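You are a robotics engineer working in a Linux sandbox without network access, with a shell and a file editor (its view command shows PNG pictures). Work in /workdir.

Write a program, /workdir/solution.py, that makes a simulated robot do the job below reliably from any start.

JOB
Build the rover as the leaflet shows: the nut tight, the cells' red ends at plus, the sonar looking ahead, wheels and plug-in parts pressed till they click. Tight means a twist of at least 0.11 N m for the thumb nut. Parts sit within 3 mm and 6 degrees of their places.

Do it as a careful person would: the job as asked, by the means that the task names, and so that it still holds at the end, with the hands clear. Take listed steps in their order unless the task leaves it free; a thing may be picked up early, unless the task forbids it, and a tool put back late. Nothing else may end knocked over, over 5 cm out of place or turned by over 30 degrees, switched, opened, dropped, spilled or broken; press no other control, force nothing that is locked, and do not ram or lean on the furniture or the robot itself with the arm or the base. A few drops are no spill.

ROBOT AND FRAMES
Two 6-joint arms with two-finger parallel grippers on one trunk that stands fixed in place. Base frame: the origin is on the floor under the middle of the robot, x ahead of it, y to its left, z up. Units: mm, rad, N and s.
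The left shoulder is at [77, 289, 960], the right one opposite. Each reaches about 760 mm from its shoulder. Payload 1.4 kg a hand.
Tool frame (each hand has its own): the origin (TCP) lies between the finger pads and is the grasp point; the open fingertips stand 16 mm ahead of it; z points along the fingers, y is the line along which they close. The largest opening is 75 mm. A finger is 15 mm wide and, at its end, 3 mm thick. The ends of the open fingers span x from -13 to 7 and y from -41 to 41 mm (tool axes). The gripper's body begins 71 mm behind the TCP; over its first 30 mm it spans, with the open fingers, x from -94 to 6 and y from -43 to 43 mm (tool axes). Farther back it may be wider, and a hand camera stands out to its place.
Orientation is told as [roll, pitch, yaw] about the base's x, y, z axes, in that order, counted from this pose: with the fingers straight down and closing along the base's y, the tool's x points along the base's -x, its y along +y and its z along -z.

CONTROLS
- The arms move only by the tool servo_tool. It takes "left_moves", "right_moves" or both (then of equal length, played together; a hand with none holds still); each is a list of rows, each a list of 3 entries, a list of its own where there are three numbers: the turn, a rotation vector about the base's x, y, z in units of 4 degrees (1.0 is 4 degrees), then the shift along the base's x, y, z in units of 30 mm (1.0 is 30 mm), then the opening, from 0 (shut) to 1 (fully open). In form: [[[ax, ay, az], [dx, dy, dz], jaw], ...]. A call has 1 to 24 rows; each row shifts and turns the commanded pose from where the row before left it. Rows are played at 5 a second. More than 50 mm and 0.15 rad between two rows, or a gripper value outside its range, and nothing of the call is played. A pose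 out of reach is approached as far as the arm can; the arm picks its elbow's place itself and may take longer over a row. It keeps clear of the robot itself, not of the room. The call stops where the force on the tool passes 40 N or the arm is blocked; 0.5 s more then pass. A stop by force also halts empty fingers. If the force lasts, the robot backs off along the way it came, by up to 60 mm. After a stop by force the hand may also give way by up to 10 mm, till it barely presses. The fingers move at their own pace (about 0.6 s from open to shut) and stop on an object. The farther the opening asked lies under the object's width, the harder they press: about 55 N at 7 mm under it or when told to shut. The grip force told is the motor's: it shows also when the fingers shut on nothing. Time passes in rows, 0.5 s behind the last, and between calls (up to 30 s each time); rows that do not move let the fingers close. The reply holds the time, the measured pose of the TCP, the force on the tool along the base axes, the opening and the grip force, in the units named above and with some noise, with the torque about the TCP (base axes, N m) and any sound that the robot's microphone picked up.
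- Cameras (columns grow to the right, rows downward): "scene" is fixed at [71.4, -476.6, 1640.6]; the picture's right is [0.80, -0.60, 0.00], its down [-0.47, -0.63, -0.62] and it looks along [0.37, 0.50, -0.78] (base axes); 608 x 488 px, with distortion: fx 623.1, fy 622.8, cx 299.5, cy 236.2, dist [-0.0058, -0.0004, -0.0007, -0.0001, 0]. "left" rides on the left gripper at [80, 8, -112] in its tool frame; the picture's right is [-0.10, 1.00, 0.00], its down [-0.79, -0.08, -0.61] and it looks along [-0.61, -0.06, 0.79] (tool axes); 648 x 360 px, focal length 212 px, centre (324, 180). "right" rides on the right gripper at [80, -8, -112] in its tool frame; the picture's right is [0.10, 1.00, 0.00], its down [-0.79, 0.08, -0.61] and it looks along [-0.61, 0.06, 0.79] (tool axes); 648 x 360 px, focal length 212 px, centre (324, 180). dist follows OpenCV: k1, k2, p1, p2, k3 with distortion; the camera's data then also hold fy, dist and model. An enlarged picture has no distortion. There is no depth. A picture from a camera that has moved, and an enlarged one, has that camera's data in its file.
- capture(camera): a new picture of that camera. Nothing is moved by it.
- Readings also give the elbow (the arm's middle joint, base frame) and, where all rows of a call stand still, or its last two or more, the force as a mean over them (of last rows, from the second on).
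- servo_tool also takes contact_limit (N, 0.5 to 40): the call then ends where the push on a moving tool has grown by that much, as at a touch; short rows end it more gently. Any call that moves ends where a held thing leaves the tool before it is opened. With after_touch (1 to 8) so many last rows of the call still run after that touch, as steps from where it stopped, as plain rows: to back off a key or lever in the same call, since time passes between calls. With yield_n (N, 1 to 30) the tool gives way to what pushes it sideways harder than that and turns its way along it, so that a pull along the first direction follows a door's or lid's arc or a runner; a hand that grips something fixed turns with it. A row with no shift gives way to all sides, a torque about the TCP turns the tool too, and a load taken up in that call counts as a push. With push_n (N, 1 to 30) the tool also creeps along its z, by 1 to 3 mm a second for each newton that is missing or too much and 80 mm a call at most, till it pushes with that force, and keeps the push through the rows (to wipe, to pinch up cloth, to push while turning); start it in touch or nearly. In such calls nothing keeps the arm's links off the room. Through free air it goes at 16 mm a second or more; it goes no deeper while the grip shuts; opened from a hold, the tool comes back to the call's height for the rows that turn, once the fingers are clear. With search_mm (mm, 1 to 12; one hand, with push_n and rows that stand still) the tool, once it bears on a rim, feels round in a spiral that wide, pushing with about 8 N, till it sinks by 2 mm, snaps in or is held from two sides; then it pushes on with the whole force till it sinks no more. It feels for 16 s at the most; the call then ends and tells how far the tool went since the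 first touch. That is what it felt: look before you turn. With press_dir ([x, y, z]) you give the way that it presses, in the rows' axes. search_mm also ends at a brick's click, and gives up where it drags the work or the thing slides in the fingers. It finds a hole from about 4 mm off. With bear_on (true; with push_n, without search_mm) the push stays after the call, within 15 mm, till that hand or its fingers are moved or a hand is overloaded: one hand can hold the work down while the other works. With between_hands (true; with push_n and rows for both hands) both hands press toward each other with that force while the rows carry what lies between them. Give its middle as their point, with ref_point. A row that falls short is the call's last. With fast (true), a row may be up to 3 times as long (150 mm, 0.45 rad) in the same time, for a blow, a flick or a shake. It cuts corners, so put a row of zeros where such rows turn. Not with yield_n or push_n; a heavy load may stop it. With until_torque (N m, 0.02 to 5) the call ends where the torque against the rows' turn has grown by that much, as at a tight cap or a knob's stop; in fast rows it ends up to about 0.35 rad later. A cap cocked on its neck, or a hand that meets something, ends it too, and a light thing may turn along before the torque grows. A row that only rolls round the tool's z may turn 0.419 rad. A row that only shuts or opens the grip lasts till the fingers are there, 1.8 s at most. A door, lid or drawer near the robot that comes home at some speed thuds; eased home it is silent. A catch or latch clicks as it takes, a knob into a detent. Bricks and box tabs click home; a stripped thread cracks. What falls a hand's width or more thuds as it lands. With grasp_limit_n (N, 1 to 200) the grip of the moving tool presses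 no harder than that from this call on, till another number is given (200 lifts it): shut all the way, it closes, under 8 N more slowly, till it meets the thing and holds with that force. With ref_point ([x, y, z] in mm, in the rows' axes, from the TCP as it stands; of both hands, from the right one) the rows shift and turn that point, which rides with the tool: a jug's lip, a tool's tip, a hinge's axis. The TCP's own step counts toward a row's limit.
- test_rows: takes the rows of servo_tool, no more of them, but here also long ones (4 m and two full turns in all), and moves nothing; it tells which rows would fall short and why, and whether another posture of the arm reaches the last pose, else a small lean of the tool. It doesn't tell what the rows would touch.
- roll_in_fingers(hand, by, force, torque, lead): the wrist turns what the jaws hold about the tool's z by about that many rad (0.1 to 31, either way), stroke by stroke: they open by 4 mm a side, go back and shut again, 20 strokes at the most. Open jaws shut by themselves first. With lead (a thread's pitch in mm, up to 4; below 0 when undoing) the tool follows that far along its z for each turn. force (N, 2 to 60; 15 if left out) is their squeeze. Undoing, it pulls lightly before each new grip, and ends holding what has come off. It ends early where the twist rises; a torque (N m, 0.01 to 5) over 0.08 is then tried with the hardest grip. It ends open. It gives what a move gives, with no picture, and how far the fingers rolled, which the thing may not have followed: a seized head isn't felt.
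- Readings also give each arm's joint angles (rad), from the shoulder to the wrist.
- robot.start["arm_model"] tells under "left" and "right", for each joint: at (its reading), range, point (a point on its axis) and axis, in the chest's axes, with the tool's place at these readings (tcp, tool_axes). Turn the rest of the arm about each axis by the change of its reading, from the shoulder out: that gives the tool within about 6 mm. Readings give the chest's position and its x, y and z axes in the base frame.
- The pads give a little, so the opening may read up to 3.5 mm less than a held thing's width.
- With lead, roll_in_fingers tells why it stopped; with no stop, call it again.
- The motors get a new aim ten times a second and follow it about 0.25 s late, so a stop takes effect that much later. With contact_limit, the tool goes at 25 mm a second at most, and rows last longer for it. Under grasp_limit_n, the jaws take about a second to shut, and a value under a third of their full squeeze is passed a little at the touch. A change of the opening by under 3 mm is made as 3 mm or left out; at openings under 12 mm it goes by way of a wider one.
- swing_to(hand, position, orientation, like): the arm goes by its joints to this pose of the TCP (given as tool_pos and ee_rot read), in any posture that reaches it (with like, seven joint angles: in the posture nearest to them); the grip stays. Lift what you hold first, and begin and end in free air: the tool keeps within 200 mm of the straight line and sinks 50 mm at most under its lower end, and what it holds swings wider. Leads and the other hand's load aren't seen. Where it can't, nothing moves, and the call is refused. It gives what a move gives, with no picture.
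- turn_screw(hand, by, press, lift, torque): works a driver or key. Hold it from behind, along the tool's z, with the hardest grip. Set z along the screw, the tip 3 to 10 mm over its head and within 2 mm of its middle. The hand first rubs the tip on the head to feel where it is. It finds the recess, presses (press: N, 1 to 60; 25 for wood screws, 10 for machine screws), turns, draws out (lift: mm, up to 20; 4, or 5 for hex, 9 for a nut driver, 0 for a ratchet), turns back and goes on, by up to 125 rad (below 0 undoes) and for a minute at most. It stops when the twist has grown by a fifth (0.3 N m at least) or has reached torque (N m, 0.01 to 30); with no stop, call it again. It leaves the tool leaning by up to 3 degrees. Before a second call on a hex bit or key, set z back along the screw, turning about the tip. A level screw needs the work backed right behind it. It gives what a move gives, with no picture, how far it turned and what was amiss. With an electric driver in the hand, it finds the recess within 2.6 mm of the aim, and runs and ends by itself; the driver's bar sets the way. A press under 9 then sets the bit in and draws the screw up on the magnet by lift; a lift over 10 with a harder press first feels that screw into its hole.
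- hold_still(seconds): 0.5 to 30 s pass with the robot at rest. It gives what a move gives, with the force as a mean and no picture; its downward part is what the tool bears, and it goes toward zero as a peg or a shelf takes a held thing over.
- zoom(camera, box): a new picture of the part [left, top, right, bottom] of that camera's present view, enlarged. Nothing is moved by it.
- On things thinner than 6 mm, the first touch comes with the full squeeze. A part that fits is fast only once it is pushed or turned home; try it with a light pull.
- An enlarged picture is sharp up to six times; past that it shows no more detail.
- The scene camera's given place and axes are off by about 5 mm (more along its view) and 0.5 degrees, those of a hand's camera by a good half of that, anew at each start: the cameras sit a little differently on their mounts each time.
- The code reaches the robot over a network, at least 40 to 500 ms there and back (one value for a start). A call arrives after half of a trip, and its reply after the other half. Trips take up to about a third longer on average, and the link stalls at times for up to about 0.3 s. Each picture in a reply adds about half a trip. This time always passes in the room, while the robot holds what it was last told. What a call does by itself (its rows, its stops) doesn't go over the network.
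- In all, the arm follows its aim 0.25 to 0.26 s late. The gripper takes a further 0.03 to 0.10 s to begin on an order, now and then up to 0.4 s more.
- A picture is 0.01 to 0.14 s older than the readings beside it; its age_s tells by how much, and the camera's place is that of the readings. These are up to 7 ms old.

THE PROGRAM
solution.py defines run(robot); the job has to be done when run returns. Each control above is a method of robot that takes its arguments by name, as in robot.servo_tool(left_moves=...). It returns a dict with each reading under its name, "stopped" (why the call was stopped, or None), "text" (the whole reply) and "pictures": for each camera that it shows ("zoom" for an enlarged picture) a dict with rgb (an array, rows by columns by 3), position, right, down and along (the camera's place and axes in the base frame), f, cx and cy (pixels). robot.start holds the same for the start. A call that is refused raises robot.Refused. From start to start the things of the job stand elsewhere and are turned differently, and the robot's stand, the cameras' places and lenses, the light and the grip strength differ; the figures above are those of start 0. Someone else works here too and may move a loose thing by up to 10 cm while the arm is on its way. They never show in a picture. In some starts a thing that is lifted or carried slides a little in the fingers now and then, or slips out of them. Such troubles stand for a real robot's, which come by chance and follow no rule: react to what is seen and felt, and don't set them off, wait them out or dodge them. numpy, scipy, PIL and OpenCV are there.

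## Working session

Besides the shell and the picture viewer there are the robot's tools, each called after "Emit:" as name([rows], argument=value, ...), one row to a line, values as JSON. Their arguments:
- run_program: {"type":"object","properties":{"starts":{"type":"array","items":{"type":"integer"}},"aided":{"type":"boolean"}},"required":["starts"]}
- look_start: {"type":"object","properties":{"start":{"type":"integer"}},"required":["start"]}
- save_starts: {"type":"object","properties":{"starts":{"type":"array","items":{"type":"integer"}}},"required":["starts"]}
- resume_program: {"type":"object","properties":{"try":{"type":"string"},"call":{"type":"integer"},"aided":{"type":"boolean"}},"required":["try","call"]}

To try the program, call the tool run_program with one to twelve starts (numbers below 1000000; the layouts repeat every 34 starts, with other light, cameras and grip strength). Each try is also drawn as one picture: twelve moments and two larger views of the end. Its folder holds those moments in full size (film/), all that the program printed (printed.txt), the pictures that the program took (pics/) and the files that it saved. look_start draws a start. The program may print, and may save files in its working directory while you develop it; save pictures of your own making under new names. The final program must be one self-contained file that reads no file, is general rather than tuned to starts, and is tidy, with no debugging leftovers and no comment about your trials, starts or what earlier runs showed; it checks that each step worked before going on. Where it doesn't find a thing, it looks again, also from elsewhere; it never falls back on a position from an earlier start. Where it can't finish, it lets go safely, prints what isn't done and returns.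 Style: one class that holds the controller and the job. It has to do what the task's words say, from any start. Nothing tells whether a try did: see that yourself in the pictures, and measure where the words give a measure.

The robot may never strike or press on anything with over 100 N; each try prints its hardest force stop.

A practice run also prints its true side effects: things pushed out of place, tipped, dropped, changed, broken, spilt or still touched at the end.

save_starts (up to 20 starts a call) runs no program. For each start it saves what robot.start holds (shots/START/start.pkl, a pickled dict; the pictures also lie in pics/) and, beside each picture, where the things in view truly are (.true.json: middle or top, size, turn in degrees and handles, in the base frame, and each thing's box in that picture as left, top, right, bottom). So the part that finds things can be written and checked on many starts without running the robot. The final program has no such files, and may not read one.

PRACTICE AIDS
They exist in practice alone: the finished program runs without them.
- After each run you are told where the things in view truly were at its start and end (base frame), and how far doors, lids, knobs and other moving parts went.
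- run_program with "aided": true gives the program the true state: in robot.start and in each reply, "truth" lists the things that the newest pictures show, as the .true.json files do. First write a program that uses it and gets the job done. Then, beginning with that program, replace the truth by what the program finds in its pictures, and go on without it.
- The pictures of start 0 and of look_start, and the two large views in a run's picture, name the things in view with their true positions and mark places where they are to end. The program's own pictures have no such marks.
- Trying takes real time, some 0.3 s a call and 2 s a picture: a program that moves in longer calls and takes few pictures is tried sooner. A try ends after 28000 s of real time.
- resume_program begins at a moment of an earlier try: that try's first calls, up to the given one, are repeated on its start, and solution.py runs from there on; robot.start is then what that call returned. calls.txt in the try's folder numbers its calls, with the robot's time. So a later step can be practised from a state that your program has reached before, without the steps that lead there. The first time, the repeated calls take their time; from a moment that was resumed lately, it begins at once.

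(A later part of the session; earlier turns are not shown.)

```bash
cd /workdir && cat src/a_geom.py src/e_arm.py src/f_motion.py
```

```text
import collections
import contextlib
import dataclasses
import functools
import itertools
from types import SimpleNamespace

import cv2
import numpy as np
from scipy.linalg import block_diag
from scipy.spatial import ConvexHull
from scipy.spatial.transform import Rotation

# ---------------------------------------------------------------- rigid motions

X, Y, Z = np.eye(3)


def unit(v):
    return v / (np.linalg.norm(v, axis=-1, keepdims=True) + 1e-12)


def turn(axis, degrees):
    return Rotation.from_rotvec(np.multiply(axis, np.radians(degrees))).as_matrix()


def frame(place=(0, 0, 0), axes=np.eye(3)):
    pose = np.eye(4)
    pose[:3, :3], pose[:3, 3] = axes, place
    return pose


def inverse(pose):
    return frame(-pose[:3, :3].T @ pose[:3, 3], pose[:3, :3].T)


def carry(pose, points):
    return np.asarray(points, float) @ pose[:3, :3].T + pose[:3, 3]


def nudged(pose, step):
    """The pose shifted by step[:3] and turned about its own origin by step[3:]."""
    return frame(pose[:3, 3] + step[:3], Rotation.from_rotvec(step[3:]).as_matrix() @ pose[:3, :3])


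def gap(start, goal):
    """The step that nudges start into goal."""
    return np.r_[goal[:3, 3] - start[:3, 3], Rotation.from_matrix(goal[:3, :3] @ start[:3, :3].T).as_rotvec()]


def shifted(pose, by):
    return frame(pose[:3, 3] + by, pose[:3, :3])


def square(axes):
    u, _, vt = np.linalg.svd(axes)
    return u @ vt


def angle(a, b):
    return np.degrees(np.arccos(np.clip(unit(np.asarray(a, float)) @ unit(np.asarray(b, float)), -1, 1)))


def apart(a, b):
    """Distance in mm and angle in degrees between two poses."""
    step = gap(a, b)
    return np.linalg.norm(step[:3]), np.degrees(np.linalg.norm(step[3:]))


# ---------------------------------------------------------------- the arms

DOWN = np.diag([-1.0, 1.0, -1.0])
JOINTS = [0, 1, 3, 4, 5, 6]


def arm_geometry(start, side):
    """Link lengths and limits for the angles: heading, shoulder, elbow, wrist pitch, wrist swing and roll."""
    model = start["arm_model"][side]
    chest = frame(start["chest position"], np.array(start["chest axes"]).T)
    points, axes = carry(chest, model["point"])[JOINTS], np.array(model["axis"])[JOINTS] @ chest[:3, :3].T
    tool = chest @ frame(model["tcp"], square(np.array(model["tool_axes"]).T))
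    wrist = points[4] + axes[4] * (axes[4] @ (points[3] - points[4]))
    lengths = np.linalg.norm(np.diff([points[1], points[2], points[3], wrist], axis=0), axis=1)
    arm = SimpleNamespace(root=np.r_[points[0, :2], points[1, 2]], lead=np.linalg.norm((points[1] - points[0])[:2]),
                          lengths=lengths, wrist=carry(inverse(tool), wrist) * (1, 0, 1), base=np.eye(4))
    angles = solve(arm, tool)[0]
    arm.signs = np.sign(np.sum(jacobian(arm, angles)[3:].T * axes, axis=1))
    arm.zero = angles - arm.signs * np.array(model["at"])[JOINTS]
    arm.limits = np.sort(arm.zero[:, None] + arm.signs[:, None] * np.array(model["range"])[JOINTS], axis=1)
    return arm


def solve(arm, tools):
    """The joint angles for tool poses, and by how many mm the arm could stretch farther."""
    tools = inverse(arm.base) @ tools
    x, z = tools[..., :3, 0], tools[..., :3, 2]
    wrist = tools[..., :3, 3] + tools[..., :3, :3] @ arm.wrist - arm.root
    heading = np.arctan2(wrist[..., 1], wrist[..., 0])
    out = np.stack([np.cos(heading), np.sin(heading), 0 * heading], axis=-1)
    side = np.cross(Z, out)
    swing = np.arcsin(np.clip(np.sum(z * side, axis=-1), -1, 1))
    pitch = np.arctan2(np.sum(z * out, axis=-1), z[..., 2]) % (2 * np.pi)
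    plain = np.cos(pitch)[..., None] * out - np.sin(pitch)[..., None] * Z
    roll = np.arctan2(np.sum(np.cross(plain, x) * z, axis=-1), np.sum(plain * x, axis=-1))
    upper, fore, last = arm.lengths
    far, high = np.sum(wrist * out, axis=-1) - arm.lead - last * np.sin(pitch), wrist[..., 2] - last * np.cos(pitch)
    elbow = np.arccos(np.clip((far ** 2 + high ** 2 - upper ** 2 - fore ** 2) / (2 * upper * fore), -1, 1))
    shoulder = np.arctan2(far, high) - np.arctan2(fore * np.sin(elbow), upper + fore * np.cos(elbow))
    angles = np.stack([heading, shoulder, elbow, pitch - shoulder - elbow, swing, roll], axis=-1)
    return angles, upper + fore - np.hypot(far, high)


def links(arm, angles):
    """The tool's pose, and a point on and the direction of each joint's axis."""
    heading, shoulder, elbow, pitch, swing, roll = np.moveaxis(np.asarray(angles, float), -1, 0)[..., None]
    out = np.cos(heading) * X + np.sin(heading) * Y
    side = np.cross(Z, out)
    points, lean = [arm.root + 0 * out, arm.root + arm.lead * out], 0
    for length, bend in zip(arm.lengths, (shoulder, elbow, pitch)):
        lean = lean + bend
        way = np.sin(lean) * out + np.cos(lean) * Z
        points.append(points[-1] + length * way)
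    plain = np.cross(side, way)
    z = np.cos(swing) * way + np.sin(swing) * side
    x = np.cos(roll) * plain + np.sin(roll) * np.cross(z, plain)
    tool = np.zeros(out.shape[:-1] + (4, 4))
    tool[..., :3, :3] = np.stack([x, np.cross(z, x), z], axis=-1)
    tool[..., :3, 3], tool[..., 3, 3] = points[-1] - tool[..., :3, :3] @ arm.wrist, 1
    axes = np.stack([Z + 0 * out, side, side, side, -plain, z], axis=-2)
    return arm.base @ tool, carry(arm.base, np.stack([*points, points[-1]], axis=-2)), axes @ arm.base[:3, :3].T


def jacobian(arm, angles, point=np.zeros(3)):
    """How a point that rides with the tool shifts, and how the tool turns, with each joint."""
    _, joints, axes = links(arm, angles)
    return np.vstack([np.cross(axes, point - joints).T, axes.T])


def swayed(axes, lever):
    """How a point shifts and turns with a nudge, given in some axes, of a body whose origin lies lever behind it."""
    return np.block([[axes, np.cross(axes.T, lever).T], [np.zeros((3, 3)), axes]])


def bends(arm, angles, trend):
    """How each joint's true angle departs from its reading per unit of its offset, its slack and its sag."""
    elbow = arm.lengths[0] * np.sin(angles[1])
    wrist = elbow + arm.lengths[1] * np.sin(angles[1] + angles[2])
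    levers = [0, wrist / 1000 - 0.35, (wrist - elbow) / 1000 - 0.2, np.sin(angles[1:4].sum()), -np.sin(angles[4]), 0]
    return np.c_[np.eye(6), np.diag(trend), np.diag(levers)]


def spheres(arm, angles):
    """Centres and radii of spheres that cover an arm with its hand."""
    tool, joints, axes = links(arm, angles)
    hand = np.einsum("...ij,pj->...pi", tool[..., :3, :3], HAND_SPHERES[:, :3]) + tool[..., None, :3, 3]
    limbs = [joints[..., k, :] * (1 - share) + joints[..., k + 1, :] * share for k in (1, 2) for share in (0.25, 0.5, 0.75, 1)]
    limbs = np.stack([*limbs, joints[..., 4, :], joints[..., 4, :] + 62 * axes[..., 4, :]], axis=-2)
    return np.concatenate([hand, limbs], axis=-2), np.r_[HAND_SPHERES[:, 3], [45] * 9, 38]


def clearance(arm, angles, other, other_angles):
    """For each of an arm's postures, how near it comes to the other arm in any of that one's."""
    (mine, radii), theirs = spheres(arm, angles), spheres(other, other_angles)[0]
    reach = np.linalg.norm(mine[:, None, :, None] - theirs[None, :, None], axis=-1) - radii[:, None] - radii
    return reach.min(axis=(1, 2, 3))


def read_tool(reading, side):
    return frame(reading[side + "_tool_pos"], Rotation.from_euler("xyz", reading[side + "_ee_rot"]).as_matrix() @ DOWN)


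# ---------------------------------------------------------------- the map of the table

CELL_MM, MAP_CORNER, MAP_SHAPE = 2.0, np.array([0.0, -800.0]), (500, 800)
MAP_PLACES = np.dstack([*(np.indices(MAP_SHAPE) + 0.5) * CELL_MM + MAP_CORNER[:, None, None], np.zeros(MAP_SHAPE)])


def cells_of(points):
    return tuple(np.clip(((points[..., k] - MAP_CORNER[k]) / CELL_MM).astype(int), 0, MAP_SHAPE[k] - 1) for k in (0, 1))


def stamp(heights, body, pose):
    """Raise the map to the top of each of a shape's solids."""
    for corners in body.bodies:
        points = carry(pose, corners)
        outline = cv2.convexHull(((points[:, 1::-1] - MAP_CORNER[::-1]) / CELL_MM * 16 - 8).astype(np.int32))
        low = np.maximum(outline[:, 0].min(axis=0) // 16 - 1, 0)
        high = np.maximum(outline[:, 0].max(axis=0) // 16 + 2, 0)
        window = heights[low[1]:high[1], low[0]:high[0]]
        if window.size:
            mask = cv2.fillConvexPoly(np.zeros(window.shape, np.uint8), outline - 16 * low, 1, shift=4)
            window[mask > 0] = np.maximum(window[mask > 0], points[:, 2].max())


def grown(image, mm):
    n = 2 * round(mm / CELL_MM) + 1
    return cv2.dilate(image, cv2.getStructuringElement(cv2.MORPH_ELLIPSE, (n, n)))


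def joined(mask, places):
    """Those patches of the map that hold one of the places."""
    labels = cv2.connectedComponents(mask.astype(np.uint8))[1]
    return mask & np.isin(labels, [labels[cells_of(place)] for place in places])


def overlap(outlines, half):
    """Which outlines reach into the rectangle with these half sides about the origin."""
    return ((outlines.min(axis=-2) < half) & (outlines.max(axis=-2) > np.negative(half))).all(axis=-1)


def headroom(heights, poses, points):
    """How far the lowest of the points stays above the map, for each of the poses."""
    placed = np.einsum("nij,pj->npi", poses[:, :3, :3], points, optimize=True) + poses[:, None, :3, 3]
    return (placed[..., 2] - heights[cells_of(placed)]).min(axis=1, initial=np.inf)


# ---------------------------------------------------------------- ways to hold a part


def upward(pose):
    """The part's own axis that points most nearly up."""
    k = np.argmax(np.abs(pose[2, :3]))
    return np.eye(3)[k] * np.sign(pose[2, k])


def lowest(kind, up):
    return (kind.shape.corners @ up).min()


def tidied(kind, pose):
    """Of the poses in which a part looks the same, one with a side up that is listed for its kind."""
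    axes = pose[:3, :3]
    if kind.round_about is not None and abs(axes[2, kind.round_about]) < 0.7:
        axis = np.eye(3)[kind.round_about]
        up = next(rest for rest in kind.rests if rest @ axis == 0)
        axes = axes @ turn(axis, np.degrees(np.arctan2(np.cross(up, axes[2]) @ axis, up @ axes[2])))
    options = [frame(pose[:3, 3], axes @ alike) for alike in kind.alike]
    return next((p for rest in kind.rests for p in options if upward(p) @ rest > 0.5), options[0])


def variants(kind, pose):
    """The poses in which a part looks the same and has the same side up."""
    up = upward(pose)
    return np.array([pose @ frame(axes=alike) for alike in kind.alike if up @ alike @ up > 0.999])


def lying(kind, up, place, heading):
    """The pose of a part that rests with one of its axes up."""
    other = np.roll(np.abs(up), 1)
    return frame(place - lowest(kind, up) * Z, turn(Z, heading) @ np.array([other, np.cross(up, other), up]))


def laid_flat(kind, pose, height):
    """The pose nearest to the given one in which a part rests on a level at a height."""
    up = upward(pose)
    axes = Rotation.from_rotvec(np.cross(pose[:3, :3] @ up, Z)).as_matrix() @ pose[:3, :3]
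    return frame((*pose[:2, 3], height - lowest(kind, up)), axes)


def resting_poses(kind, up, spots):
    """Poses of a part at each of the (place, cost) spots with each of twelve headings, and their costs."""
    poses = np.array([[lying(kind, up, place, heading) for heading in range(0, 360, 30)] for place, _ in spots])
    return poses, np.tile([[cost] for _, cost in spots], 12)


def way_in(kind, seat):
    """The way, in the chassis's axes, that a part goes into its seat."""
    return -np.sign(seat[0, 3]) * X if kind is WHEEL else -Z


def holds(kind, first_up, second_up, seating):
    """Tool poses in a part's frame, with the width held, that suit it with the one and with the other side up."""
    result = []
    for k in kind.grips if seating else kind.table_grips:
        across = np.eye(3)[k]
        if across @ first_up or across @ second_up:
            continue
        for degrees in range(-54, 55, 3 if first_up @ second_up == 0 else 6):
            z = turn(across, degrees) @ -first_up
            tilts = angle(z, -first_up), angle(z, -second_up)
            if tilts[1] > (kind.lean if seating else 55):
                continue
            tip = z * kind.depth
            for up, tilt, rim in zip((first_up, second_up), tilts, (0, kind.rim * seating)):
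                tip = tip + up * max(0, lowest(kind, up) + rim + 2 + 6 * np.sin(np.radians(tilt)) - tip @ up)
            for y in (across, -across):
                pose = frame(tip, np.array([np.cross(y, z), y, z]).T) @ frame(-TIP)
                result.append(SimpleNamespace(pose=pose, width=kind.size[k], tilts=tilts))
    return result


# ---------------------------------------------------------------- the controller and the job

STIFFNESS = np.array([80e3, 80e3, 80e3, 10e3, 10e3, 10e3])
FRICTION = np.array([[-0.004, -0.025, -0.011, -0.008, -0.010, -0.007], [0.004, 0.020, 0.008, 0.008, 0.010, 0.008]])
LEADS = np.array([0.175, 0.175, 0.175, 0.48, 0.48, 0.48])
JERKS = np.array([0.003, 0.003, 0.006, 0.002, 0.0013, 0.002])
JOINT_CHOICES = np.array(list(itertools.product((0, 1), repeat=6))[1:])
HEADING, SHOULDER, WRIST = 0, 1, np.arange(6) > 2
SLACK = np.array([-0.0025, -0.0005, -0.0005, -0.0008, -0.0015, -0.0007])
SAG = np.array([0, 0.025, 0.025, 0.011, 0.009, 0])
CHASSIS_SLOTS = np.s_[60:64]
FOLDED = np.array([0.0, -0.1, 1.75, 1.25, 0.0, 0.0])
FULL_OPENING = 75.0
TIGHT = 0.24


class Setback(Exception):
    """A step that did not work and may be tried again."""


@dataclasses.dataclass(eq=False)
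class Part:
    """A part with its pose on the table, its seat on the chassis, or its pose and width between the fingers.

    floor is how high over the table it rests, or None if it does not lie flat on a known level.
    """

    kind: SimpleNamespace
    pose: np.ndarray
    floor: float = None
    seat: np.ndarray = None
    fast: bool = False
    has_clicked: bool = False
    proud: float = 0.0
    ends_told: bool = False
    held: np.ndarray = None
    taken: np.ndarray = None
    width: float = 0.0


class RoverBuilder:
    """Builds the rover with two soft arms, steering by the cameras on the hands."""

    def __init__(self, robot):
        self.robot, self.reading, self.heard = robot, dict(robot.start), ""
        self.arms = [arm_geometry(robot.start, side) for side in ("left", "right")]
        for k, (arm, side) in enumerate(zip(self.arms, ("left", "right"))):
            arm.side, arm.as_read = side, arm_geometry(robot.start, side)
            arm.joint_slots, arm.mount_slots, arm.base_slots = (np.s_[30 * k + a:30 * k + b] for a, b in ((0, 18), (18, 24), (24, 30)))
            arm.aim, arm.opening, arm.load, arm.trend = read_tool(robot.start, side), FULL_OPENING, None, np.zeros(6)
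            arm.lens = picture(robot.start["pictures"][side])
            arm.mount, arm.table_tint = inverse(arm.aim) @ arm.lens.pose, None
            arm.home = FOLDED + (np.sign(arm.root[1]) * 0.75, 0, 0, 0, 0, 0)
        # What is learnt on the way: the errors of each arm's joints, camera and base, then where the chassis lies.
< truncated lines 346-347 >
... = np.r_[[0.012] * 3, [0.05] * 3, [0.001] * 6, 0.6 * SAG, [3] * 3, [0.005] * 3, [5] * 3, 0.005, 0.007, 0]
        causes = np.diag(np.r_[doubts, doubts, 100, 100, 20, 1])
        # A wrist that is out of true shows less at the fingertips than its lever would have it.
        causes[[24, 54], [3, 33]] = 250 * doubts[3]
        self.doubt = causes @ causes.T
        self.chassis, self.parts, self.lost_at, self.random = np.eye(4), [], None, np.random.default_rng(0)
        self.ready = self.stationed = False
        self.ground = np.where(MAP_PLACES[..., 0] > 480, 300, 100).astype(np.float32)
        self.bare, self.wood, self.board, self.kept_clear = np.zeros((4, *MAP_SHAPE), bool)

    # ------------------------------------------------------------ where the hands are

    def adopt(self, learnt):
        self.learnt = learnt
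        for arm in self.arms:
            arm.base = nudged(frame(arm.root), learnt[arm.base_slots]) @ frame(-arm.root)

    def motors(self, arm):
        return arm.zero + arm.signs * np.array(self.reading[arm.side + "_joint angles"])[JOINTS]

    def command(self, arm):
        return solve(arm.as_read, arm.aim)[0]

    def bend(self, arm, angles, trend):
        return bends(arm, angles, trend) @ self.learnt[arm.joint_slots]

    def joints(self, arm):
        """The true joint angles."""
        motors = self.motors(arm)
        return motors + self.bend(arm, motors, arm.trend)

    def tool(self, arm):
        return links(arm, self.joints(arm))[0]

    def mount(self, arm):
        return nudged(arm.mount, self.learnt[arm.mount_slots])

    def width(self, arm):
        return self.reading[arm.side + "_width"]

    def force(self, arm):
        return np.array(self.reading.get(arm.side + "_mean force", self.reading[arm.side + "_wrist_force"]))

    def table(self):
        return self.learnt[CHASSIS_SLOTS][2]

    def feasible(self, arm, tools):
        """The true joint angles for tool poses, and how many rad they keep from the joints' ends and full stretch.

        The pose as it truly is has to be within the arm's range as well as the pose as it is read.
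        """
        angles = solve(arm, tools)[0]
        both = np.array([angles - self.learnt[arm.joint_slots][:6], solve(arm.as_read, tools)[0]])
        room = np.minimum(both - arm.limits[:, 0], arm.limits[:, 1] - both).min(axis=-1)
        return angles, np.minimum(room, both[..., 2] - 0.25).min(axis=0)

    # ------------------------------------------------------------ moving

    def note(self, reply):
        self.reading = reply
        self.heard += str(reply.get("heard", ""))

    def clicked(self):
        """Whether something has snapped home in this step, and nothing has popped out since."""
        return self.heard.rfind("snap") > self.heard.rfind("pop")

    def send(self, commands, still=0, **options):
        """Play equally long lists of joint commands, given as (arm, list) pairs, and then rows that stand still."""
        rows = {}
        for arm, angles in commands:
            allowed = np.clip(np.reshape(angles, (-1, 6)), arm.limits[:, 0] + 0.03, arm.limits[:, 1] - 0.03)
            allowed[:, 2] = np.maximum(allowed[:, 2], 0.15)
            aims = [arm.aim, *links(arm.as_read, allowed)[0]]
            rows[arm.side] = [gap(a, b) for a, b in zip(aims, aims[1:])] + [np.zeros(6)] * still
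        steps = np.array(list(rows.values()))
        sizes = np.maximum(np.linalg.norm(steps[..., :3], axis=-1) / 48, np.linalg.norm(steps[..., 3:], axis=-1) / 0.145)
        cuts = np.maximum(1, np.ceil(sizes.max(axis=0))).astype(int)
        steps = np.repeat(steps / cuts[:, None], cuts, axis=1)
        for first in range(0, steps.shape[1], 24):
            moves = {}
            for (arm, _), part in zip(commands, steps[:, first:first + 24]):
                moves[arm.side + "_moves"] = [[(s[3:] / np.radians(4)).tolist(), (s[:3] / 30).tolist(),
                                               arm.opening / FULL_OPENING] for s in part]
                arm.aim = functools.reduce(nudged, part, arm.aim)
            self.note(self.robot.servo_tool(**moves, **options))
            if self.reading["stopped"]:
                self.halted([arm for arm, _ in commands])

    def halted(self, arms):
        """After a stop: let go of whatever is part of the rover, and get clear of it."""
        reason = self.reading["stopped"]
        fixed = [arm for arm in self.arms if arm.opening < self.width(arm) - 3 and (not arm.load or arm.load.seat is not None)]
        for arm in fixed:
            arm.opening, arm.load = min(FULL_OPENING, self.width(arm) + 12), None
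        if fixed:
            self.note(self.robot.servo_tool(**{arm.side + "_moves": [[[0, 0, 0], [0, 0, 0], arm.opening / FULL_OPENING]] * 4
                                               for arm in fixed}))
        for arm in arms:
            self.free(arm)
        raise Setback(reason)

    def free(self, arm):
        """After a call that leaves the commanded pose unknown: rise into free air and command a known one."""
        for _ in range(4):
            low = read_tool(self.reading, arm.side)[2, 3]
            rise = [[[0, 0, 0], [0, 0, 0.5], arm.opening / FULL_OPENING]] * 4
            self.note(self.robot.servo_tool(**{arm.side + "_moves": rise}))
            if read_tool(self.reading, arm.side)[2, 3] > low + 30:
                break
        arm.aim = read_tool(self.reading, arm.side)
        self.swing(arm, self.motors(arm))

    def swing(self, arm, motors):
        """Command joint angles outright. Rows only add to the commanded pose, which so drifts over time."""
        aim = links(arm.as_read, motors)[0]
        orientation = Rotation.from_matrix(aim[:3, :3] @ DOWN).as_euler("xyz")
        try:
            self.note(self.robot.swing_to(hand=arm.side, position=aim[:3, 3].tolist(), orientation=orientation.tolist(),
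                                          like=list(self.reading[arm.side + "_joint angles"])))
            arm.aim = aim
        except self.robot.Refused:
            pass

    def eased(self, arm):
        """The command that holds the arm where it is, with no heavy joint about to slip."""
        motors = self.motors(arm)
        return np.clip(self.command(arm), *motors + FRICTION * (2, 0.6, 0.6, 0.8, 2, 2))

    def commands(self, arm, path):
        """Commands that take the joints along a path of true angles, leading each by what its friction needs.

        The first of them only takes up the friction, so that the joints set off together.
        """
        here, command, result = self.joints(arm), self.eased(arm), []
        for angles in path:
            moving = np.abs(angles - here) > 0.0003
            arm.trend = np.where(moving, np.sign(angles - here), arm.trend)
            for at in [angles] if result else [here, angles]:
                lead = np.where(arm.trend > 0, FRICTION[1], FRICTION[0]) - self.bend(arm, at - self.learnt[arm.joint_slots][:6], arm.trend)
                command = np.where(moving, at + lead, command)
                result.append(command)
            here = np.where(moving, angles, here)
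        return result

    def straight(self, arm, goal, step):
        """True joint angles along the straight way to a tool pose, at most step mm apart."""
        start = self.tool(arm)
        way = gap(start, goal)
        n = int(max(np.linalg.norm(way[:3]) / step, np.linalg.norm(way[3:]) / 0.1)) + 1
        return solve(arm, np.array([nudged(start, way * (k + 1) / n) for k in range(n)]))[0]

    def follow(self, arm, path, still=2):
        self.send([(arm, self.commands(arm, path))], still)

    def glide(self, arm, goal, step=12, still=2):
        self.follow(arm, self.straight(arm, goal, step), still)

    def best_step(self, arm, point, miss, weights, choices):
        """The joint step against a miss at a point. The joints move in jerks, so only those that help are used."""
        effects = choices[:, None] * (weights @ jacobian(arm, self.joints(arm), point))
        normal = effects.transpose(0, 2, 1) @ effects + 80 * np.eye(6)
        steps = -np.linalg.solve(normal, (weights @ miss @ effects)[..., None])[..., 0]
        left = np.sum((weights @ miss + np.einsum("nij,nj->ni", effects, steps)) ** 2, axis=1)
        return steps[np.argmin(left + np.sum((effects * JERKS) ** 2, axis=(1, 2)) + 80 * np.sum(steps ** 2, axis=1))]

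    def trim(self, arm, measure, point, ways, mm, along, tries=9, wrist_only=False):
        """Correct a miss at a point of the tool till it is within so many mm beside some ways, and along them.

        The wrist's joints always take a run-up from the same side, so that their friction is the same each time.
        """
        weights, marks, boost = (6 if wrist_only else 32) * np.eye(6), np.full(6, np.nan), np.zeros(6)
        choices = JOINT_CHOICES[:7] if wrist_only else JOINT_CHOICES
        free = np.linalg.pinv(ways) @ ways
        weights[:3, :3] = np.eye(3) - (1 - min(0.6, mm / along)) * free
        for leeway in np.linspace(1, 2, tries):
            miss = measure() / leeway
            if (np.linalg.norm([miss[:3] - free @ miss[:3], free @ miss[:3], miss[3:]], axis=1) < (mm, along, 0.035)).all():
                return True
            before, miss = self.joints(arm), miss * leeway
            step = self.best_step(arm, carry(self.tool(arm), point), miss, weights, choices)
            fine, wrist = np.abs(step).max() < 0.025, WRIST & (np.abs(step) > 0.0004)
            ends = self.commands(arm, [before + step + np.sign(step) * boost])
            rows = np.linspace(*ends, int(np.linalg.norm(miss[:3]) / 4) + 3)
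            if fine:
                fresh = self.motors(arm) + step + FRICTION[1]
                marks = np.where(wrist, np.where(np.isnan(marks), fresh, marks + step), marks)
                run_up = np.c_[[1, 1, 0.3, 0.1, 0]] * (FRICTION[0] - FRICTION[1] - 0.004 - np.maximum(step, 0))
                rows = np.where(wrist, marks + run_up, ends[0] + np.c_[[0, 0, 0.4, 0.8, 1]] * (ends[1] - ends[0]))
                arm.trend = np.where(wrist, 1.0, arm.trend)
            else:
                marks[:] = np.nan
            self.send([(arm, rows)], 1)
            self.tell("trim", fine, step, self.joints(arm) - before)
            boost = (boost + 0.003) * (~WRIST & (step != 0) & ((self.joints(arm) - before) * step < 0.25 * step ** 2))
        return False

    def settle(self, arm, goal, mm=1.5, along=2.0):
        """Come down to a tool pose by the arm's own readings."""
        if apart(self.tool(arm), goal)[0] > 10:
            self.glide(arm, shifted(goal, 2 * Z), 10)
        self.trim(arm, lambda: gap(goal @ frame(TIP), self.tool(arm) @ frame(TIP)), TIP, [Z], mm, along, 5)

    def arc(self, arm, joint, point, toward):
        """The way that a point goes when one joint alone moves it, which is the steadiest move of the arm."""
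        way = unit(jacobian(arm, self.joints(arm), point)[:3, joint])
        return way * np.sign(way @ toward)

    def sweep(self, arm, joint, mm, toward):
        """Move the tool so many mm by one joint alone."""
        angles = self.joints(arm)
        motion = jacobian(arm, angles, self.tool(arm)[:3, 3])[:3, joint]
        step = mm / np.linalg.norm(motion) * np.sign(motion @ toward)
        self.follow(arm, angles + np.linspace(0, step, 4)[1:, None] * np.eye(6)[joint])

    def grip(self, arm, opening, **options):
        still = 3 if abs(opening - self.width(arm)) < 15 and not options else 6
        arm.opening = float(np.clip(opening, 0, FULL_OPENING))
        self.send([(arm, [])], still, **options)

    def joint_path(self, arm, corners):
        """Joint angles through the corners, spaced so that each is one row from the last."""
        path = []
        for a, b in zip(corners, corners[1:]):
            tools = links(arm, np.linspace(a, b, 9))[0]
            mm, degrees = np.max([apart(p, q) for p, q in zip(tools, tools[1:])], axis=0) * 8
            path += list(np.linspace(a, b, int(max(mm / 40, degrees / 7.5)) + 2)[1:])

    def travel(self, arm, goal, still=2):
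        """Go through free air to true joint angles, drawing the arm up and in as far as the things on the way need."""
        other = self.partner(arm)
        if np.abs(self.joints(other) - other.home).max() > 0.15:
            self.route(other, other.home, 0)
        self.route(arm, goal, still)

    def partner(self, arm):
        return self.arms[arm is self.arms[0]]

    def route(self, arm, goal, still):
        start, heights, other = self.joints(arm), grown(self.heights(), 14), self.partner(arm)
        points = np.vstack(hand_points(max(arm.opening, self.width(arm))))
        if arm.load:
            points = np.vstack([points, carry(arm.load.held, arm.load.kind.shape.corners[::3])])

        def room(path):
            tools, joints, _ = links(arm, path)
            wrists = joints[:, 3:5] - 60 * Z
            return np.min([headroom(heights, tools, points), (wrists[..., 2] - heights[cells_of(wrists)]).min(axis=1),
                           clearance(arm, path, other, self.joints(other)[None])], axis=0)

        def drawn(angles, share):
            return angles + share * (FOLDED - angles) * (0, 1, 1, 1, share, 0)

        enough, best = min(20, room(np.array([start, goal])).min() - 2), None
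        for share in (0, 0.1, 0.2, 0.35, 0.5, 0.75, 1):
            path = self.joint_path(arm, [start, drawn(start, share), drawn(goal, share), goal] if share else [start, goal])
            rooms = room(np.vstack([path, (path[1:] + path[:-1]) / 2]))
            mark = min(rooms.min() - enough, np.percentile(rooms, 40) - (20 if len(path) > 4 else enough))
            if best is None or mark > best[0]:
                best = mark, path
            if mark >= 0:
                break
        self.swing(arm, self.command(arm))
        self.follow(arm, best[1], still)

    def lift(self, arm, mm, still=0):
        """Rise straight up, as far toward mm as the arm reaches."""
        tool = self.tool(arm)
        goals = np.array([shifted(tool, h * Z) for h in np.linspace(mm, 0.25 * mm, 4)])
        self.glide(arm, goals[np.argmax(self.feasible(arm, goals)[1] > -0.05)], 10, still)

    def pushing(self, arm, angles, point, force):
        """What to add to the commands for the hand to push with a force at a point."""
        return force @ jacobian(arm, angles, point)[:3] / STIFFNESS

    def heights(self, *without):
        """A map of how high things stand."""
        heights = self.ground + np.float32(self.table())
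        stamp(heights, CHASSIS, self.chassis)
        for part in self.parts:
            if part not in without and not any(arm.load is part for arm in self.arms):
                stamp(heights, part.kind.shape, self.pose_of(part))
        return heights

    def pose_of(self, part):
        return part.pose if part.seat is None else self.chassis @ part.seat
```

```bash
cd /workdir && cat src/c_models.py src/g_see.py
```

```text
# ---------------------------------------------------------------- the kit

DECK, AXLE, PEG, FRONT, MIDDLE, CELL_ROWS = 12.0, 69.5, 109.5, -106.5, -65.5, (19.5, -22.5)
BOARD = 6.0


def chassis_solids():
    """The chassis: x toward the plus marks, y toward the tail, z up from the table."""
    solids = [(plate(100, 245, 8.3, DECK - 4, DECK), "deck"),
              (lathe([(2.5, DECK), (2.5, 49.5), (1, 52)], (0, AXLE, 0), sides=12), "unsure"),
              (lathe([(3, DECK), (3, 20.5), (1.5, 23)], (0, PEG, 0), sides=12), "unsure")]
    rims = socket((-20, MIDDLE), 44.6, 28.6, 5) + socket((31, MIDDLE), 18.6, 24.6, 5) + socket((0, FRONT), 36.6, 12.6, 6)
    for s in (-1, 1):
        rims += socket((27 * s, AXLE), 38.6, 20.6, 5.5) + socket((37 * s, FRONT), 14.6, 14.6, 7.5)
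        for y in CELL_ROWS:
            rims += [wall((24 * s, y), 1, inner, 7.8, 10.4) for inner in (-9.3, 9.3)]
            solids.append((wall((0, y), 0, 33.2 * s, 14, 14), "unsure"))
            solids.append((block((10.6, 14, 0.1), (42.9 * s, y, DECK)), "red" if s > 0 else "black"))
    return solids + [(rim, "rim") for rim in rims]


def wall(centre, axis, inner, length, height):
    """A wall on the deck whose face, with a lead-in at its top, lies at inner along the axis from the centre."""
    section = [(0, 0), (3, 0), (3, height), (1.5, height), (0, height - 2)]
    points = np.array([(inner + np.sign(inner) * d, s * length / 2, z) for d, z in section for s in (-1, 1)])
    return points[:, [axis, 1 - axis, 2]] + (*centre, DECK)


def socket(centre, width, length, height):
    return [wall(centre, axis, s * inner / 2, other + 6, height)
            for axis, inner, other in ((0, width, length), (1, length, width)) for s in (-1, 1)]


def spins(axis, count):
    return [turn(axis, 360 * k / count) for k in range(count)]


def part_kind(name, solids, size, paint, seats, alike, rests, rim=0.0, grips=(1,), table_grips=(0, 1, 2), depth=6.0,
              round_about=None, travel=None, bite=2.3, push=0, likeness=0.5, lean=25):
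    """A kind of part, with z up when it is mounted and its origin in the middle of the box that the fingers take.

    alike are the turns that leave it the same, rests the axes that can be up when it lies on the table, and rim is
    how far its seat reaches up its sides. It is held along one of grips for mounting, else along one of table_grips,
    with the fingertips up to depth past its middle, and clicks home under a push of about so many newtons.
    """
    return SimpleNamespace(name=name, shape=shape(solids, 0.6), size=np.array(size, float), paint=paint, seats=seats,
                           alike=alike, rests=rests, rim=rim, grips=grips, table_grips=table_grips, depth=depth,
                           round_about=round_about, travel=travel or rim, bite=bite, push=push, likeness=likeness, lean=lean)


CHASSIS = shape(chassis_solids())
HALF_TURN = turn(Z, 180)

MOTOR = part_kind(
    "gear motor",
    [(block((24, 20, 20), (-7, 0, 0), 2), "steel"), (block((14, 20, 20), (12, 0, 0), 1), "gold"),
     (lathe([(3.8, 19), (3.8, 24.7)], axis=0, sides=16), "steel"),
     (lathe([(1.9, 24.7), (1.9, 35.5), (1, 37)], axis=0, sides=16), "steel")],
    (38, 20, 20), "gold", [frame((27, AXLE, 22)), frame((-27, AXLE, 22), HALF_TURN)], spins(X, 4), (Z, X),
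    rim=5.5, table_grips=(1, 2), likeness=0.36)
CLAMP = part_kind(
    "motor clamp",
    [(plate(58, 27, 2.2, -2.65, 6.45), "red"), (lathe([(2.9, -2.7), (2.9, 6.5)], sides=16), "black")]
    + [(block((13.7, 3, 3.8), (x, y, -4.55)), "red") for x in (-20, 20) for y in (-12, 12)],
    (58, 27, 12.9), "red", [frame((0, AXLE, 34.65))], spins(Z, 2), (Z, Y, -Z, X), depth=3, travel=20, bite=5)
NUT = part_kind(
    "thumb nut",
    [(lathe([(9.8, -3), (9.8, 7)]), "sky"), (lathe([(6.3, -7), (6.3, -3)]), "sky"),
     (lathe([(2.6, -7.05), (2.6, 7.05)], sides=16), "black")],
    (19.6, 19.6, 14), "sky", [frame((0, AXLE, 48.1))], spins(Z, 24), (Z, Y, -Z), table_grips=(0, 1), depth=3,
    round_about=2, travel=11, bite=4.2, lean=1)
WHEEL = part_kind(
    "wheel",
    [(lathe([(21.5, -7.9), (21.5, 7.9)], axis=0, sides=48), "black"),
     (lathe([(15.45, -8.2), (15.45, 8.2)], axis=0), "cream"), (lathe([(2.3, -8.25), (2.3, 8.25)], axis=0, sides=16), "black")],
    (16, 43, 43), "black", [frame((59.6, AXLE, 22)), frame((-59.6, AXLE, 22), HALF_TURN)],
    [spin @ flip for spin in spins(X, 24) for flip in spins(Z, 2)], (Z, X), round_about=0, travel=12, bite=3.2,
    push=28)
CELL = part_kind(
    "cell",
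    [(lathe([(8.9, -32.5), (8.9, 19.6)], axis=0), "green"), (lathe([(8.9, 19.6), (8.9, 31.5)], axis=0), "red"),
     (lathe([(4, 31.5), (4, 32.5)], axis=0, sides=16), "steel")],
    (65, 18, 18), "green", [frame((0, y, 21)) for y in CELL_ROWS], spins(X, 24), (Z, X, -X), depth=5,
    round_about=0, travel=14, push=16)
CONTROLLER = part_kind(
    "controller", [(block((44, 28, 16), bevel=1.8), "blue")],
    (44, 28, 16), "blue", [frame((-20, MIDDLE, 20))], spins(Z, 2), (Z, Y, X, -Z), rim=5, grips=(0, 1), push=26)
RADIO = part_kind(
    "radio", [(block((18, 24, 16), bevel=1.8), "purple")],
    (18, 24, 16), "purple", [frame((31, MIDDLE, 20))], spins(Z, 2), (Z, Y, X, -Z), rim=5, grips=(0, 1), push=24)
SENSOR = part_kind(
    "line sensor", [(block((14, 14, 26), bevel=1.8), "black")],
    (14, 14, 26), "black", [frame((x, FRONT, 25)) for x in (37, -37)], spins(Z, 4), (Y, Z, -Z), rim=7.5,
    depth=3, push=26)
LAMP = part_kind(
    "tail lamp",
    [(lathe([(7.8, -17.5), (7.8, -5.6)]), "black"),
     (lathe([(7.8, -5.6), (7.8, 10.3), (6.25, 14.15), (5.4, 15.6), (1, 17.5)]), "orange")],
    (15.6, 15.6, 35), "orange", [frame((0, PEG, 29.5))], spins(Z, 24), (Y, Z), depth=3, round_about=2, travel=11,
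    bite=4.2, push=18)
SONAR = part_kind(
    "sonar",
    [(block((36, 12, 28), bevel=1.7), "cream")]
    + [(lathe(profile, (x, 0, 4.8), axis=1, sides=24), paint) for x in (-9, 9)
       for profile, paint in (([(6.7, -14.5), (7.4, -13.8), (7.4, -6)], "steel"), ([(5.8, -14.55), (5.8, -7)], "black"))],
    (36, 12, 28), "cream", [frame((0, FRONT, 26))], spins(Z, 1), (Y, Z, -Y, -Z, X, -X), rim=6, grips=(0,),
    table_grips=(0, 2), depth=1, push=26, likeness=0.43)
LEAFLET_ORDER = (MOTOR, CLAMP, NUT, WHEEL, CELL, CONTROLLER, RADIO, SENSOR, LAMP, SONAR)
SEARCH_ORDER = (CELL, WHEEL, MOTOR, CLAMP, CONTROLLER, RADIO, NUT, LAMP, SONAR, SENSOR)

# ---------------------------------------------------------------- the hand

TIP = np.array([-0.5, 0, 15.6])
HAND_SPHERES = np.array([(-5, 0, 2, 20), (-20, 0, -32, 34), (-44, 0, -125, 36), (88, 0, -122, 24), (45, 0, -125, 20)]
                        + [(x, y, -80, 34) for x in (-17, -72) for y in (-25, 25)])


@functools.lru_cache(maxsize=32)
def finger_shape(opening):
    """The fingers as the hand's camera sees them, in the tool's frame."""
    solids = []
    for s in (-1, 1):
        cuts = [[(x, s * (opening / 2 + y), z) for x in (5.5, back) for y in (inner, outer)]
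                for z, back, inner, outer in ((15.6, -6.6, 0.17, 2.9), (-11, -26.5, 0.17, 7.6), (-44, -75, 7.2, 21.3),
                                              (-52, -60, 7.2, 27))]
        solids += [(np.array(cuts[k] + cuts[k + 1]), paint) for k, paint in enumerate(("finger", "finger", "unsure"))]
    return shape(solids + [(block((104, opening + 60, 40), (-42, 0, -72)), "unsure")])


@functools.lru_cache(maxsize=64)
def hand_points(opening):
    """Points on the fingers' ends, and on the rest of the hand with its camera."""
    def section(z, count):
        back, outer = (np.interp(-z, (-15.6, 11, 44, 60), values) for values in ((-6.6, -26.5, -50, -94), (2.9, 7.6, 21, 26)))
        return [(x, s * (opening / 2 + y), z) for x in np.linspace(back, 5.5, count) for y in (0, outer) for s in (-1, 1)]
    ends = [point for z in (15.6, 11, 6, 0, -7) for point in section(z, 4)]
    rest = [point for z, count in ((-18, 3), (-31, 4), (-44, 4), (-52, 5)) for point in section(z, count)]
    half = max(45, opening / 2 + 26)
    rest += [(x, y, z) for x in np.linspace(-95, 7, 7) for y in np.linspace(-half, half, 7) for z in (-61, -100)]
    rest += [(x, y, z) for x in (76, 100) for y in (-20, 0, 20) for z in (-108, -135)]
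    rest += [(x, 0, -125) for x in (15, 35, 55)]
    return np.array(ends), np.array(rest)

    # ------------------------------------------------------------ looking

    def photo(self, arm, point, span):
        """An enlarged picture that shows about span mm round a point."""
        camera = self.tool(arm) @ self.mount(arm)
        local = carry(inverse(camera), point)
        half = arm.lens.size / 2 / np.clip(arm.lens.size[1] * local[2] / (arm.lens.f * span), 1, 6)
        middle = np.clip(pixels(arm.lens, local), half, arm.lens.size - half)
        return self.snap(arm, np.r_[middle - half, middle + half])

    def snap(self, arm, box):
        reply = self.robot.zoom(camera=arm.side, box=[int(round(side)) for side in box])
        self.note({**self.reading, "heard": "", **reply})
        pic = picture(reply["pictures"]["zoom"])
        pic.arm, pic.motors, pic.trend = arm, self.motors(arm), arm.trend
        pic.fingers = finger_shape(round(self.width(arm) + (1.5 if arm.load else 0), 1))
        self.place_camera(pic)
        return pic

    def place_camera(self, pic):
        pic.joints = pic.motors + self.bend(pic.arm, pic.motors, pic.trend)
        pic.tool = links(pic.arm, pic.joints)[0]
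        pic.pose = pic.tool @ self.mount(pic.arm)

    def scenery(self, pic, without=None):
        """All known things but one, with their poses in the camera's axes."""
        things = [(pic.fingers, pic.tool)] + ([] if without is CHASSIS else [(CHASSIS, self.chassis)])
        for part in self.parts:
            if part is not without:
                holder = next((arm for arm in self.arms if arm.load is part), None)
                things.append((part.kind.shape, self.tool(holder) @ part.held if holder else self.pose_of(part)))
        return [(body, inverse(pic.pose) @ pose) for body, pose in things]

    def match(self, pic, body, pose, others, mm, degrees, axes=np.eye(3), seek=0.0, turns=(0,)):
        """Fit a shape that is guessed to within so many mm and degrees.

        It is first sought up to seek mm off in the picture, with each of the turns about the vertical.
        The result's mark is its score, less a little for how far it lies from the guess.
        """
        start = guess = inverse(pic.pose) @ pose
        if seek:
            tries = [slide(pic, body, inverse(pic.pose) @ nudged(pose, np.r_[0, 0, 0, np.radians(by) * Z]), others, seek,
                           max(0.7, seek / 35)) for by in turns]
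            start = max(tries, key=lambda tried: tried[1])[0]
        reaches = (5, 3, 3, 2, 1.2, 0.7, 0.5, 0.4)[0 if len(turns) > 1 else 2:]
        weight = spread(mm, degrees, pic.pose[:3, :3].T @ axes)

        def fitted(start, reaches):
            result = fit(pic, body, start, others, guess, weight, reaches)
            result.mark = result.score - 0.006 * gap(guess, result.pose) @ weight @ gap(guess, result.pose)
            return result

        result = fitted(start, reaches)
        for _ in range(10):
            if not 0.2 < result.score < 0.68:
                break
            jolt = self.random.multivariate_normal(np.zeros(6), np.linalg.inv(weight + spread(1.3, 5)))
            result = max(result, fitted(nudged(result.pose, jolt), (1.2, 0.7, 0.5, 0.4)), key=lambda tried: tried.mark)
        result.local, result.pose = result.pose, pic.pose @ result.pose
        return result

    def update(self, residual, noise):
        """Kalman step on what is learnt; residual() gives what a measurement misses by, and the slopes of that."""
        prior = self.learnt.copy()
        for _ in range(4):
            miss, slopes_ = residual()
            miss, total = miss + slopes_ @ (self.learnt - prior), slopes_ @ self.doubt @ slopes_.T + noise
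            gain = np.linalg.solve(total, slopes_ @ self.doubt).T
            self.adopt(prior + gain @ miss)
        if miss @ np.linalg.solve(total, miss) > 45:
            self.adopt(prior)
            return False
        self.doubt -= gain @ total @ gain.T
        return True

    def learn_mount(self, arm):
        """Find where the camera sits on the hand from the outline of the fingers."""
        for _ in range(2):
            pic = self.photo(arm, carry(self.tool(arm), (0, 0, -12)), 85)
            seen = self.match(pic, pic.fingers, pic.tool, [], 4, 0.4, seek=9)
            if seen.score > 0.55:
                break
        else:
            return False
        mount = inverse(seen.local)
        lever = swayed(mount[:3, :3], mount[:3, 3])
        noise = lever @ np.linalg.inv(seen.weight + spread(10, 2)) @ lever.T + np.linalg.inv(spread(0.2, 0.05))
        return self.update(lambda: (gap(self.mount(arm), mount), np.eye(len(self.learnt))[arm.mount_slots]), noise)

    def resting_chassis(self):
        *place, heading = self.learnt[CHASSIS_SLOTS]
        return frame(place, turn(Z, np.degrees(heading)))

    def loosen_chassis(self, mm, degrees):
        self.doubt[[60, 61, 63], [60, 61, 63]] += np.array([mm, mm, np.radians(degrees)]) ** 2

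    def expect_chassis(self, place, heading):
        """Forget where the chassis was, for a new guess."""
        self.learnt[CHASSIS_SLOTS][[0, 1, 3]] = *place, np.radians(heading)
        self.chassis = self.resting_chassis()
        self.loosen_chassis(60, 20)

    def learn_from_chassis(self, pic, seen):
        """The chassis lies flat on the table, so each sight of it tells how the arm's readings err."""
        arm = pic.arm

        def residual():
            self.place_camera(pic)
            pose, slopes_ = pic.pose @ seen.local, np.zeros((6, len(self.learnt)))
            slopes_[:, arm.joint_slots] = jacobian(arm, pic.joints, pose[:3, 3]) @ bends(arm, pic.motors, pic.trend)
            slopes_[:, arm.mount_slots] = swayed(pic.tool[:3, :3], pose[:3, 3] - pic.pose[:3, 3])
            slopes_[:, arm.base_slots] = swayed(np.eye(3), pose[:3, 3] - carry(arm.base, arm.root))
            slopes_[:, CHASSIS_SLOTS] = -np.eye(6)[:, [0, 1, 2, 5]]
            return gap(pose, self.resting_chassis()), slopes_

        both, wobble = np.kron(np.eye(2), pic.pose[:3, :3]), 0.0012 * jacobian(arm, pic.joints, seen.pose[:3, 3])
        noise = both @ np.linalg.inv(seen.weight / 2 + spread(50, 20)) @ both.T + wobble @ wobble.T
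        noise += np.linalg.inv(spread(0.2, 0.05))
        if not self.update(residual, noise):
            self.loosen_chassis(100, 60)
            self.update(residual, noise)
        self.place_camera(pic)
        self.chassis = pic.pose @ seen.local

    def see_chassis(self, pic, mm=3.0, degrees=1.0):
        others = self.scenery(pic, CHASSIS)
        seen = self.match(pic, CHASSIS, self.chassis, others, mm, degrees, seek=2.5 * mm,
                          turns=3 * np.arange(-(degrees // 2), degrees // 2 + 1))
        if seen.score > 0.6 and seen.count > 150:
            self.learn_from_chassis(pic, seen)
            return True
        return False

    def sight_chassis(self, arm, point, mm=3.0, degrees=1.0, span=130):
        """Look at the chassis round a point; gives the picture."""
        for more in (1, 3):
            pic = self.photo(arm, point, span * more ** 0.5)
            if self.see_chassis(pic, mm * more, degrees * more):
                return pic
        raise Setback("the chassis is not where it was")

    def viewpoints(self, arm, target, near, far, count=4000):
        """Joint angles and camera poses, drawn at random, from which a point is seen clear of the fingers."""
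        draw = self.random.uniform
        axes = Rotation.from_euler("ZYX", draw((-180, -50, -20), (180, 50, 20), (count, 3)), degrees=True).as_matrix() @ DOWN
        mount = self.mount(arm)
        sight = np.einsum("nij,nj->ni", axes @ mount[:3, :3], unit(draw((-0.3, -0.55, 1), (0.3, -0.3, 1), (count, 3))))
        tools = np.tile(np.eye(4), (count, 1, 1))
        tools[:, :3, :3], tools[:, :3, 3] = axes, target - sight * draw(near, far, (count, 1)) - axes @ mount[:3, 3]
        angles, room = self.feasible(arm, tools)
        good = (room > 0.2) & (sight[:, 2] < -0.3) & (tools[:, 0, 3] > 230) & (np.abs(angles[:, 0]) < 1.15)
        good[good] = headroom(grown(self.heights(), 20), tools[good], np.vstack(hand_points(FULL_OPENING))) > 30
        return angles[good], tools[good] @ mount

    def look_from(self, target, near, far, merit):
        """Bring a camera to where it sees a target from the way, of those it can, that has the most merit; gives the arm."""
        options = []
        for arm in self.arms:
            angles, cameras = self.viewpoints(arm, target, near, far)
            marks = (merit(unit(cameras[:, :3, 3] - target)) - 0.06 * np.abs(angles - self.joints(arm)).max(axis=1)
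                     - np.linalg.norm(cameras[:, :3, 3] - target, axis=1) / 2000)
            options += [(marks.max(), arm, angles[marks.argmax()])] if len(marks) else []
        if not options:
            raise Setback("a place on the table cannot be looked at")
        _, arm, angles = max(options, key=lambda option: option[0])
        self.travel(arm, angles, 3)
        return arm

    def look_down(self, target):
        return self.look_from(target, 170, 420, lambda ways: ways[:, 2])

    def calibrate(self, arm, views=6):
        """Look at the chassis in postures that differ in every joint."""
        taken, seen = [], 0
        for _ in range(views + 4):
            angles, cameras = self.viewpoints(arm, self.chassis[:3, 3], 220, 420)
            steep = unit(cameras[:, :3, 3] - self.chassis[:3, 3])[:, 2] > 0.55
            novelty = np.min([np.linalg.norm((angles - old) * (1, 1.5, 1, 1.5, 1.5, 0.6), axis=1) for old in taken]
                             or [-np.linalg.norm(angles - FOLDED, axis=1)], axis=0)
            taken.append(angles[np.argmax(np.minimum(novelty, 1.2) + 9 * steep - 0.2 * np.abs(angles - self.joints(arm)).max(axis=1))])
            self.travel(arm, taken[-1], 3)
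            rough = np.sqrt(self.doubt[arm.joint_slots, arm.joint_slots][3, 3]) * 400 + 3
            pic = self.photo(arm, self.chassis[:3, 3], 260)
            if self.see_chassis(pic, rough, rough / 4):
                seen += 1
                self.learn_tint(pic)
            if seen == views:
                break
        return seen >= 3
```

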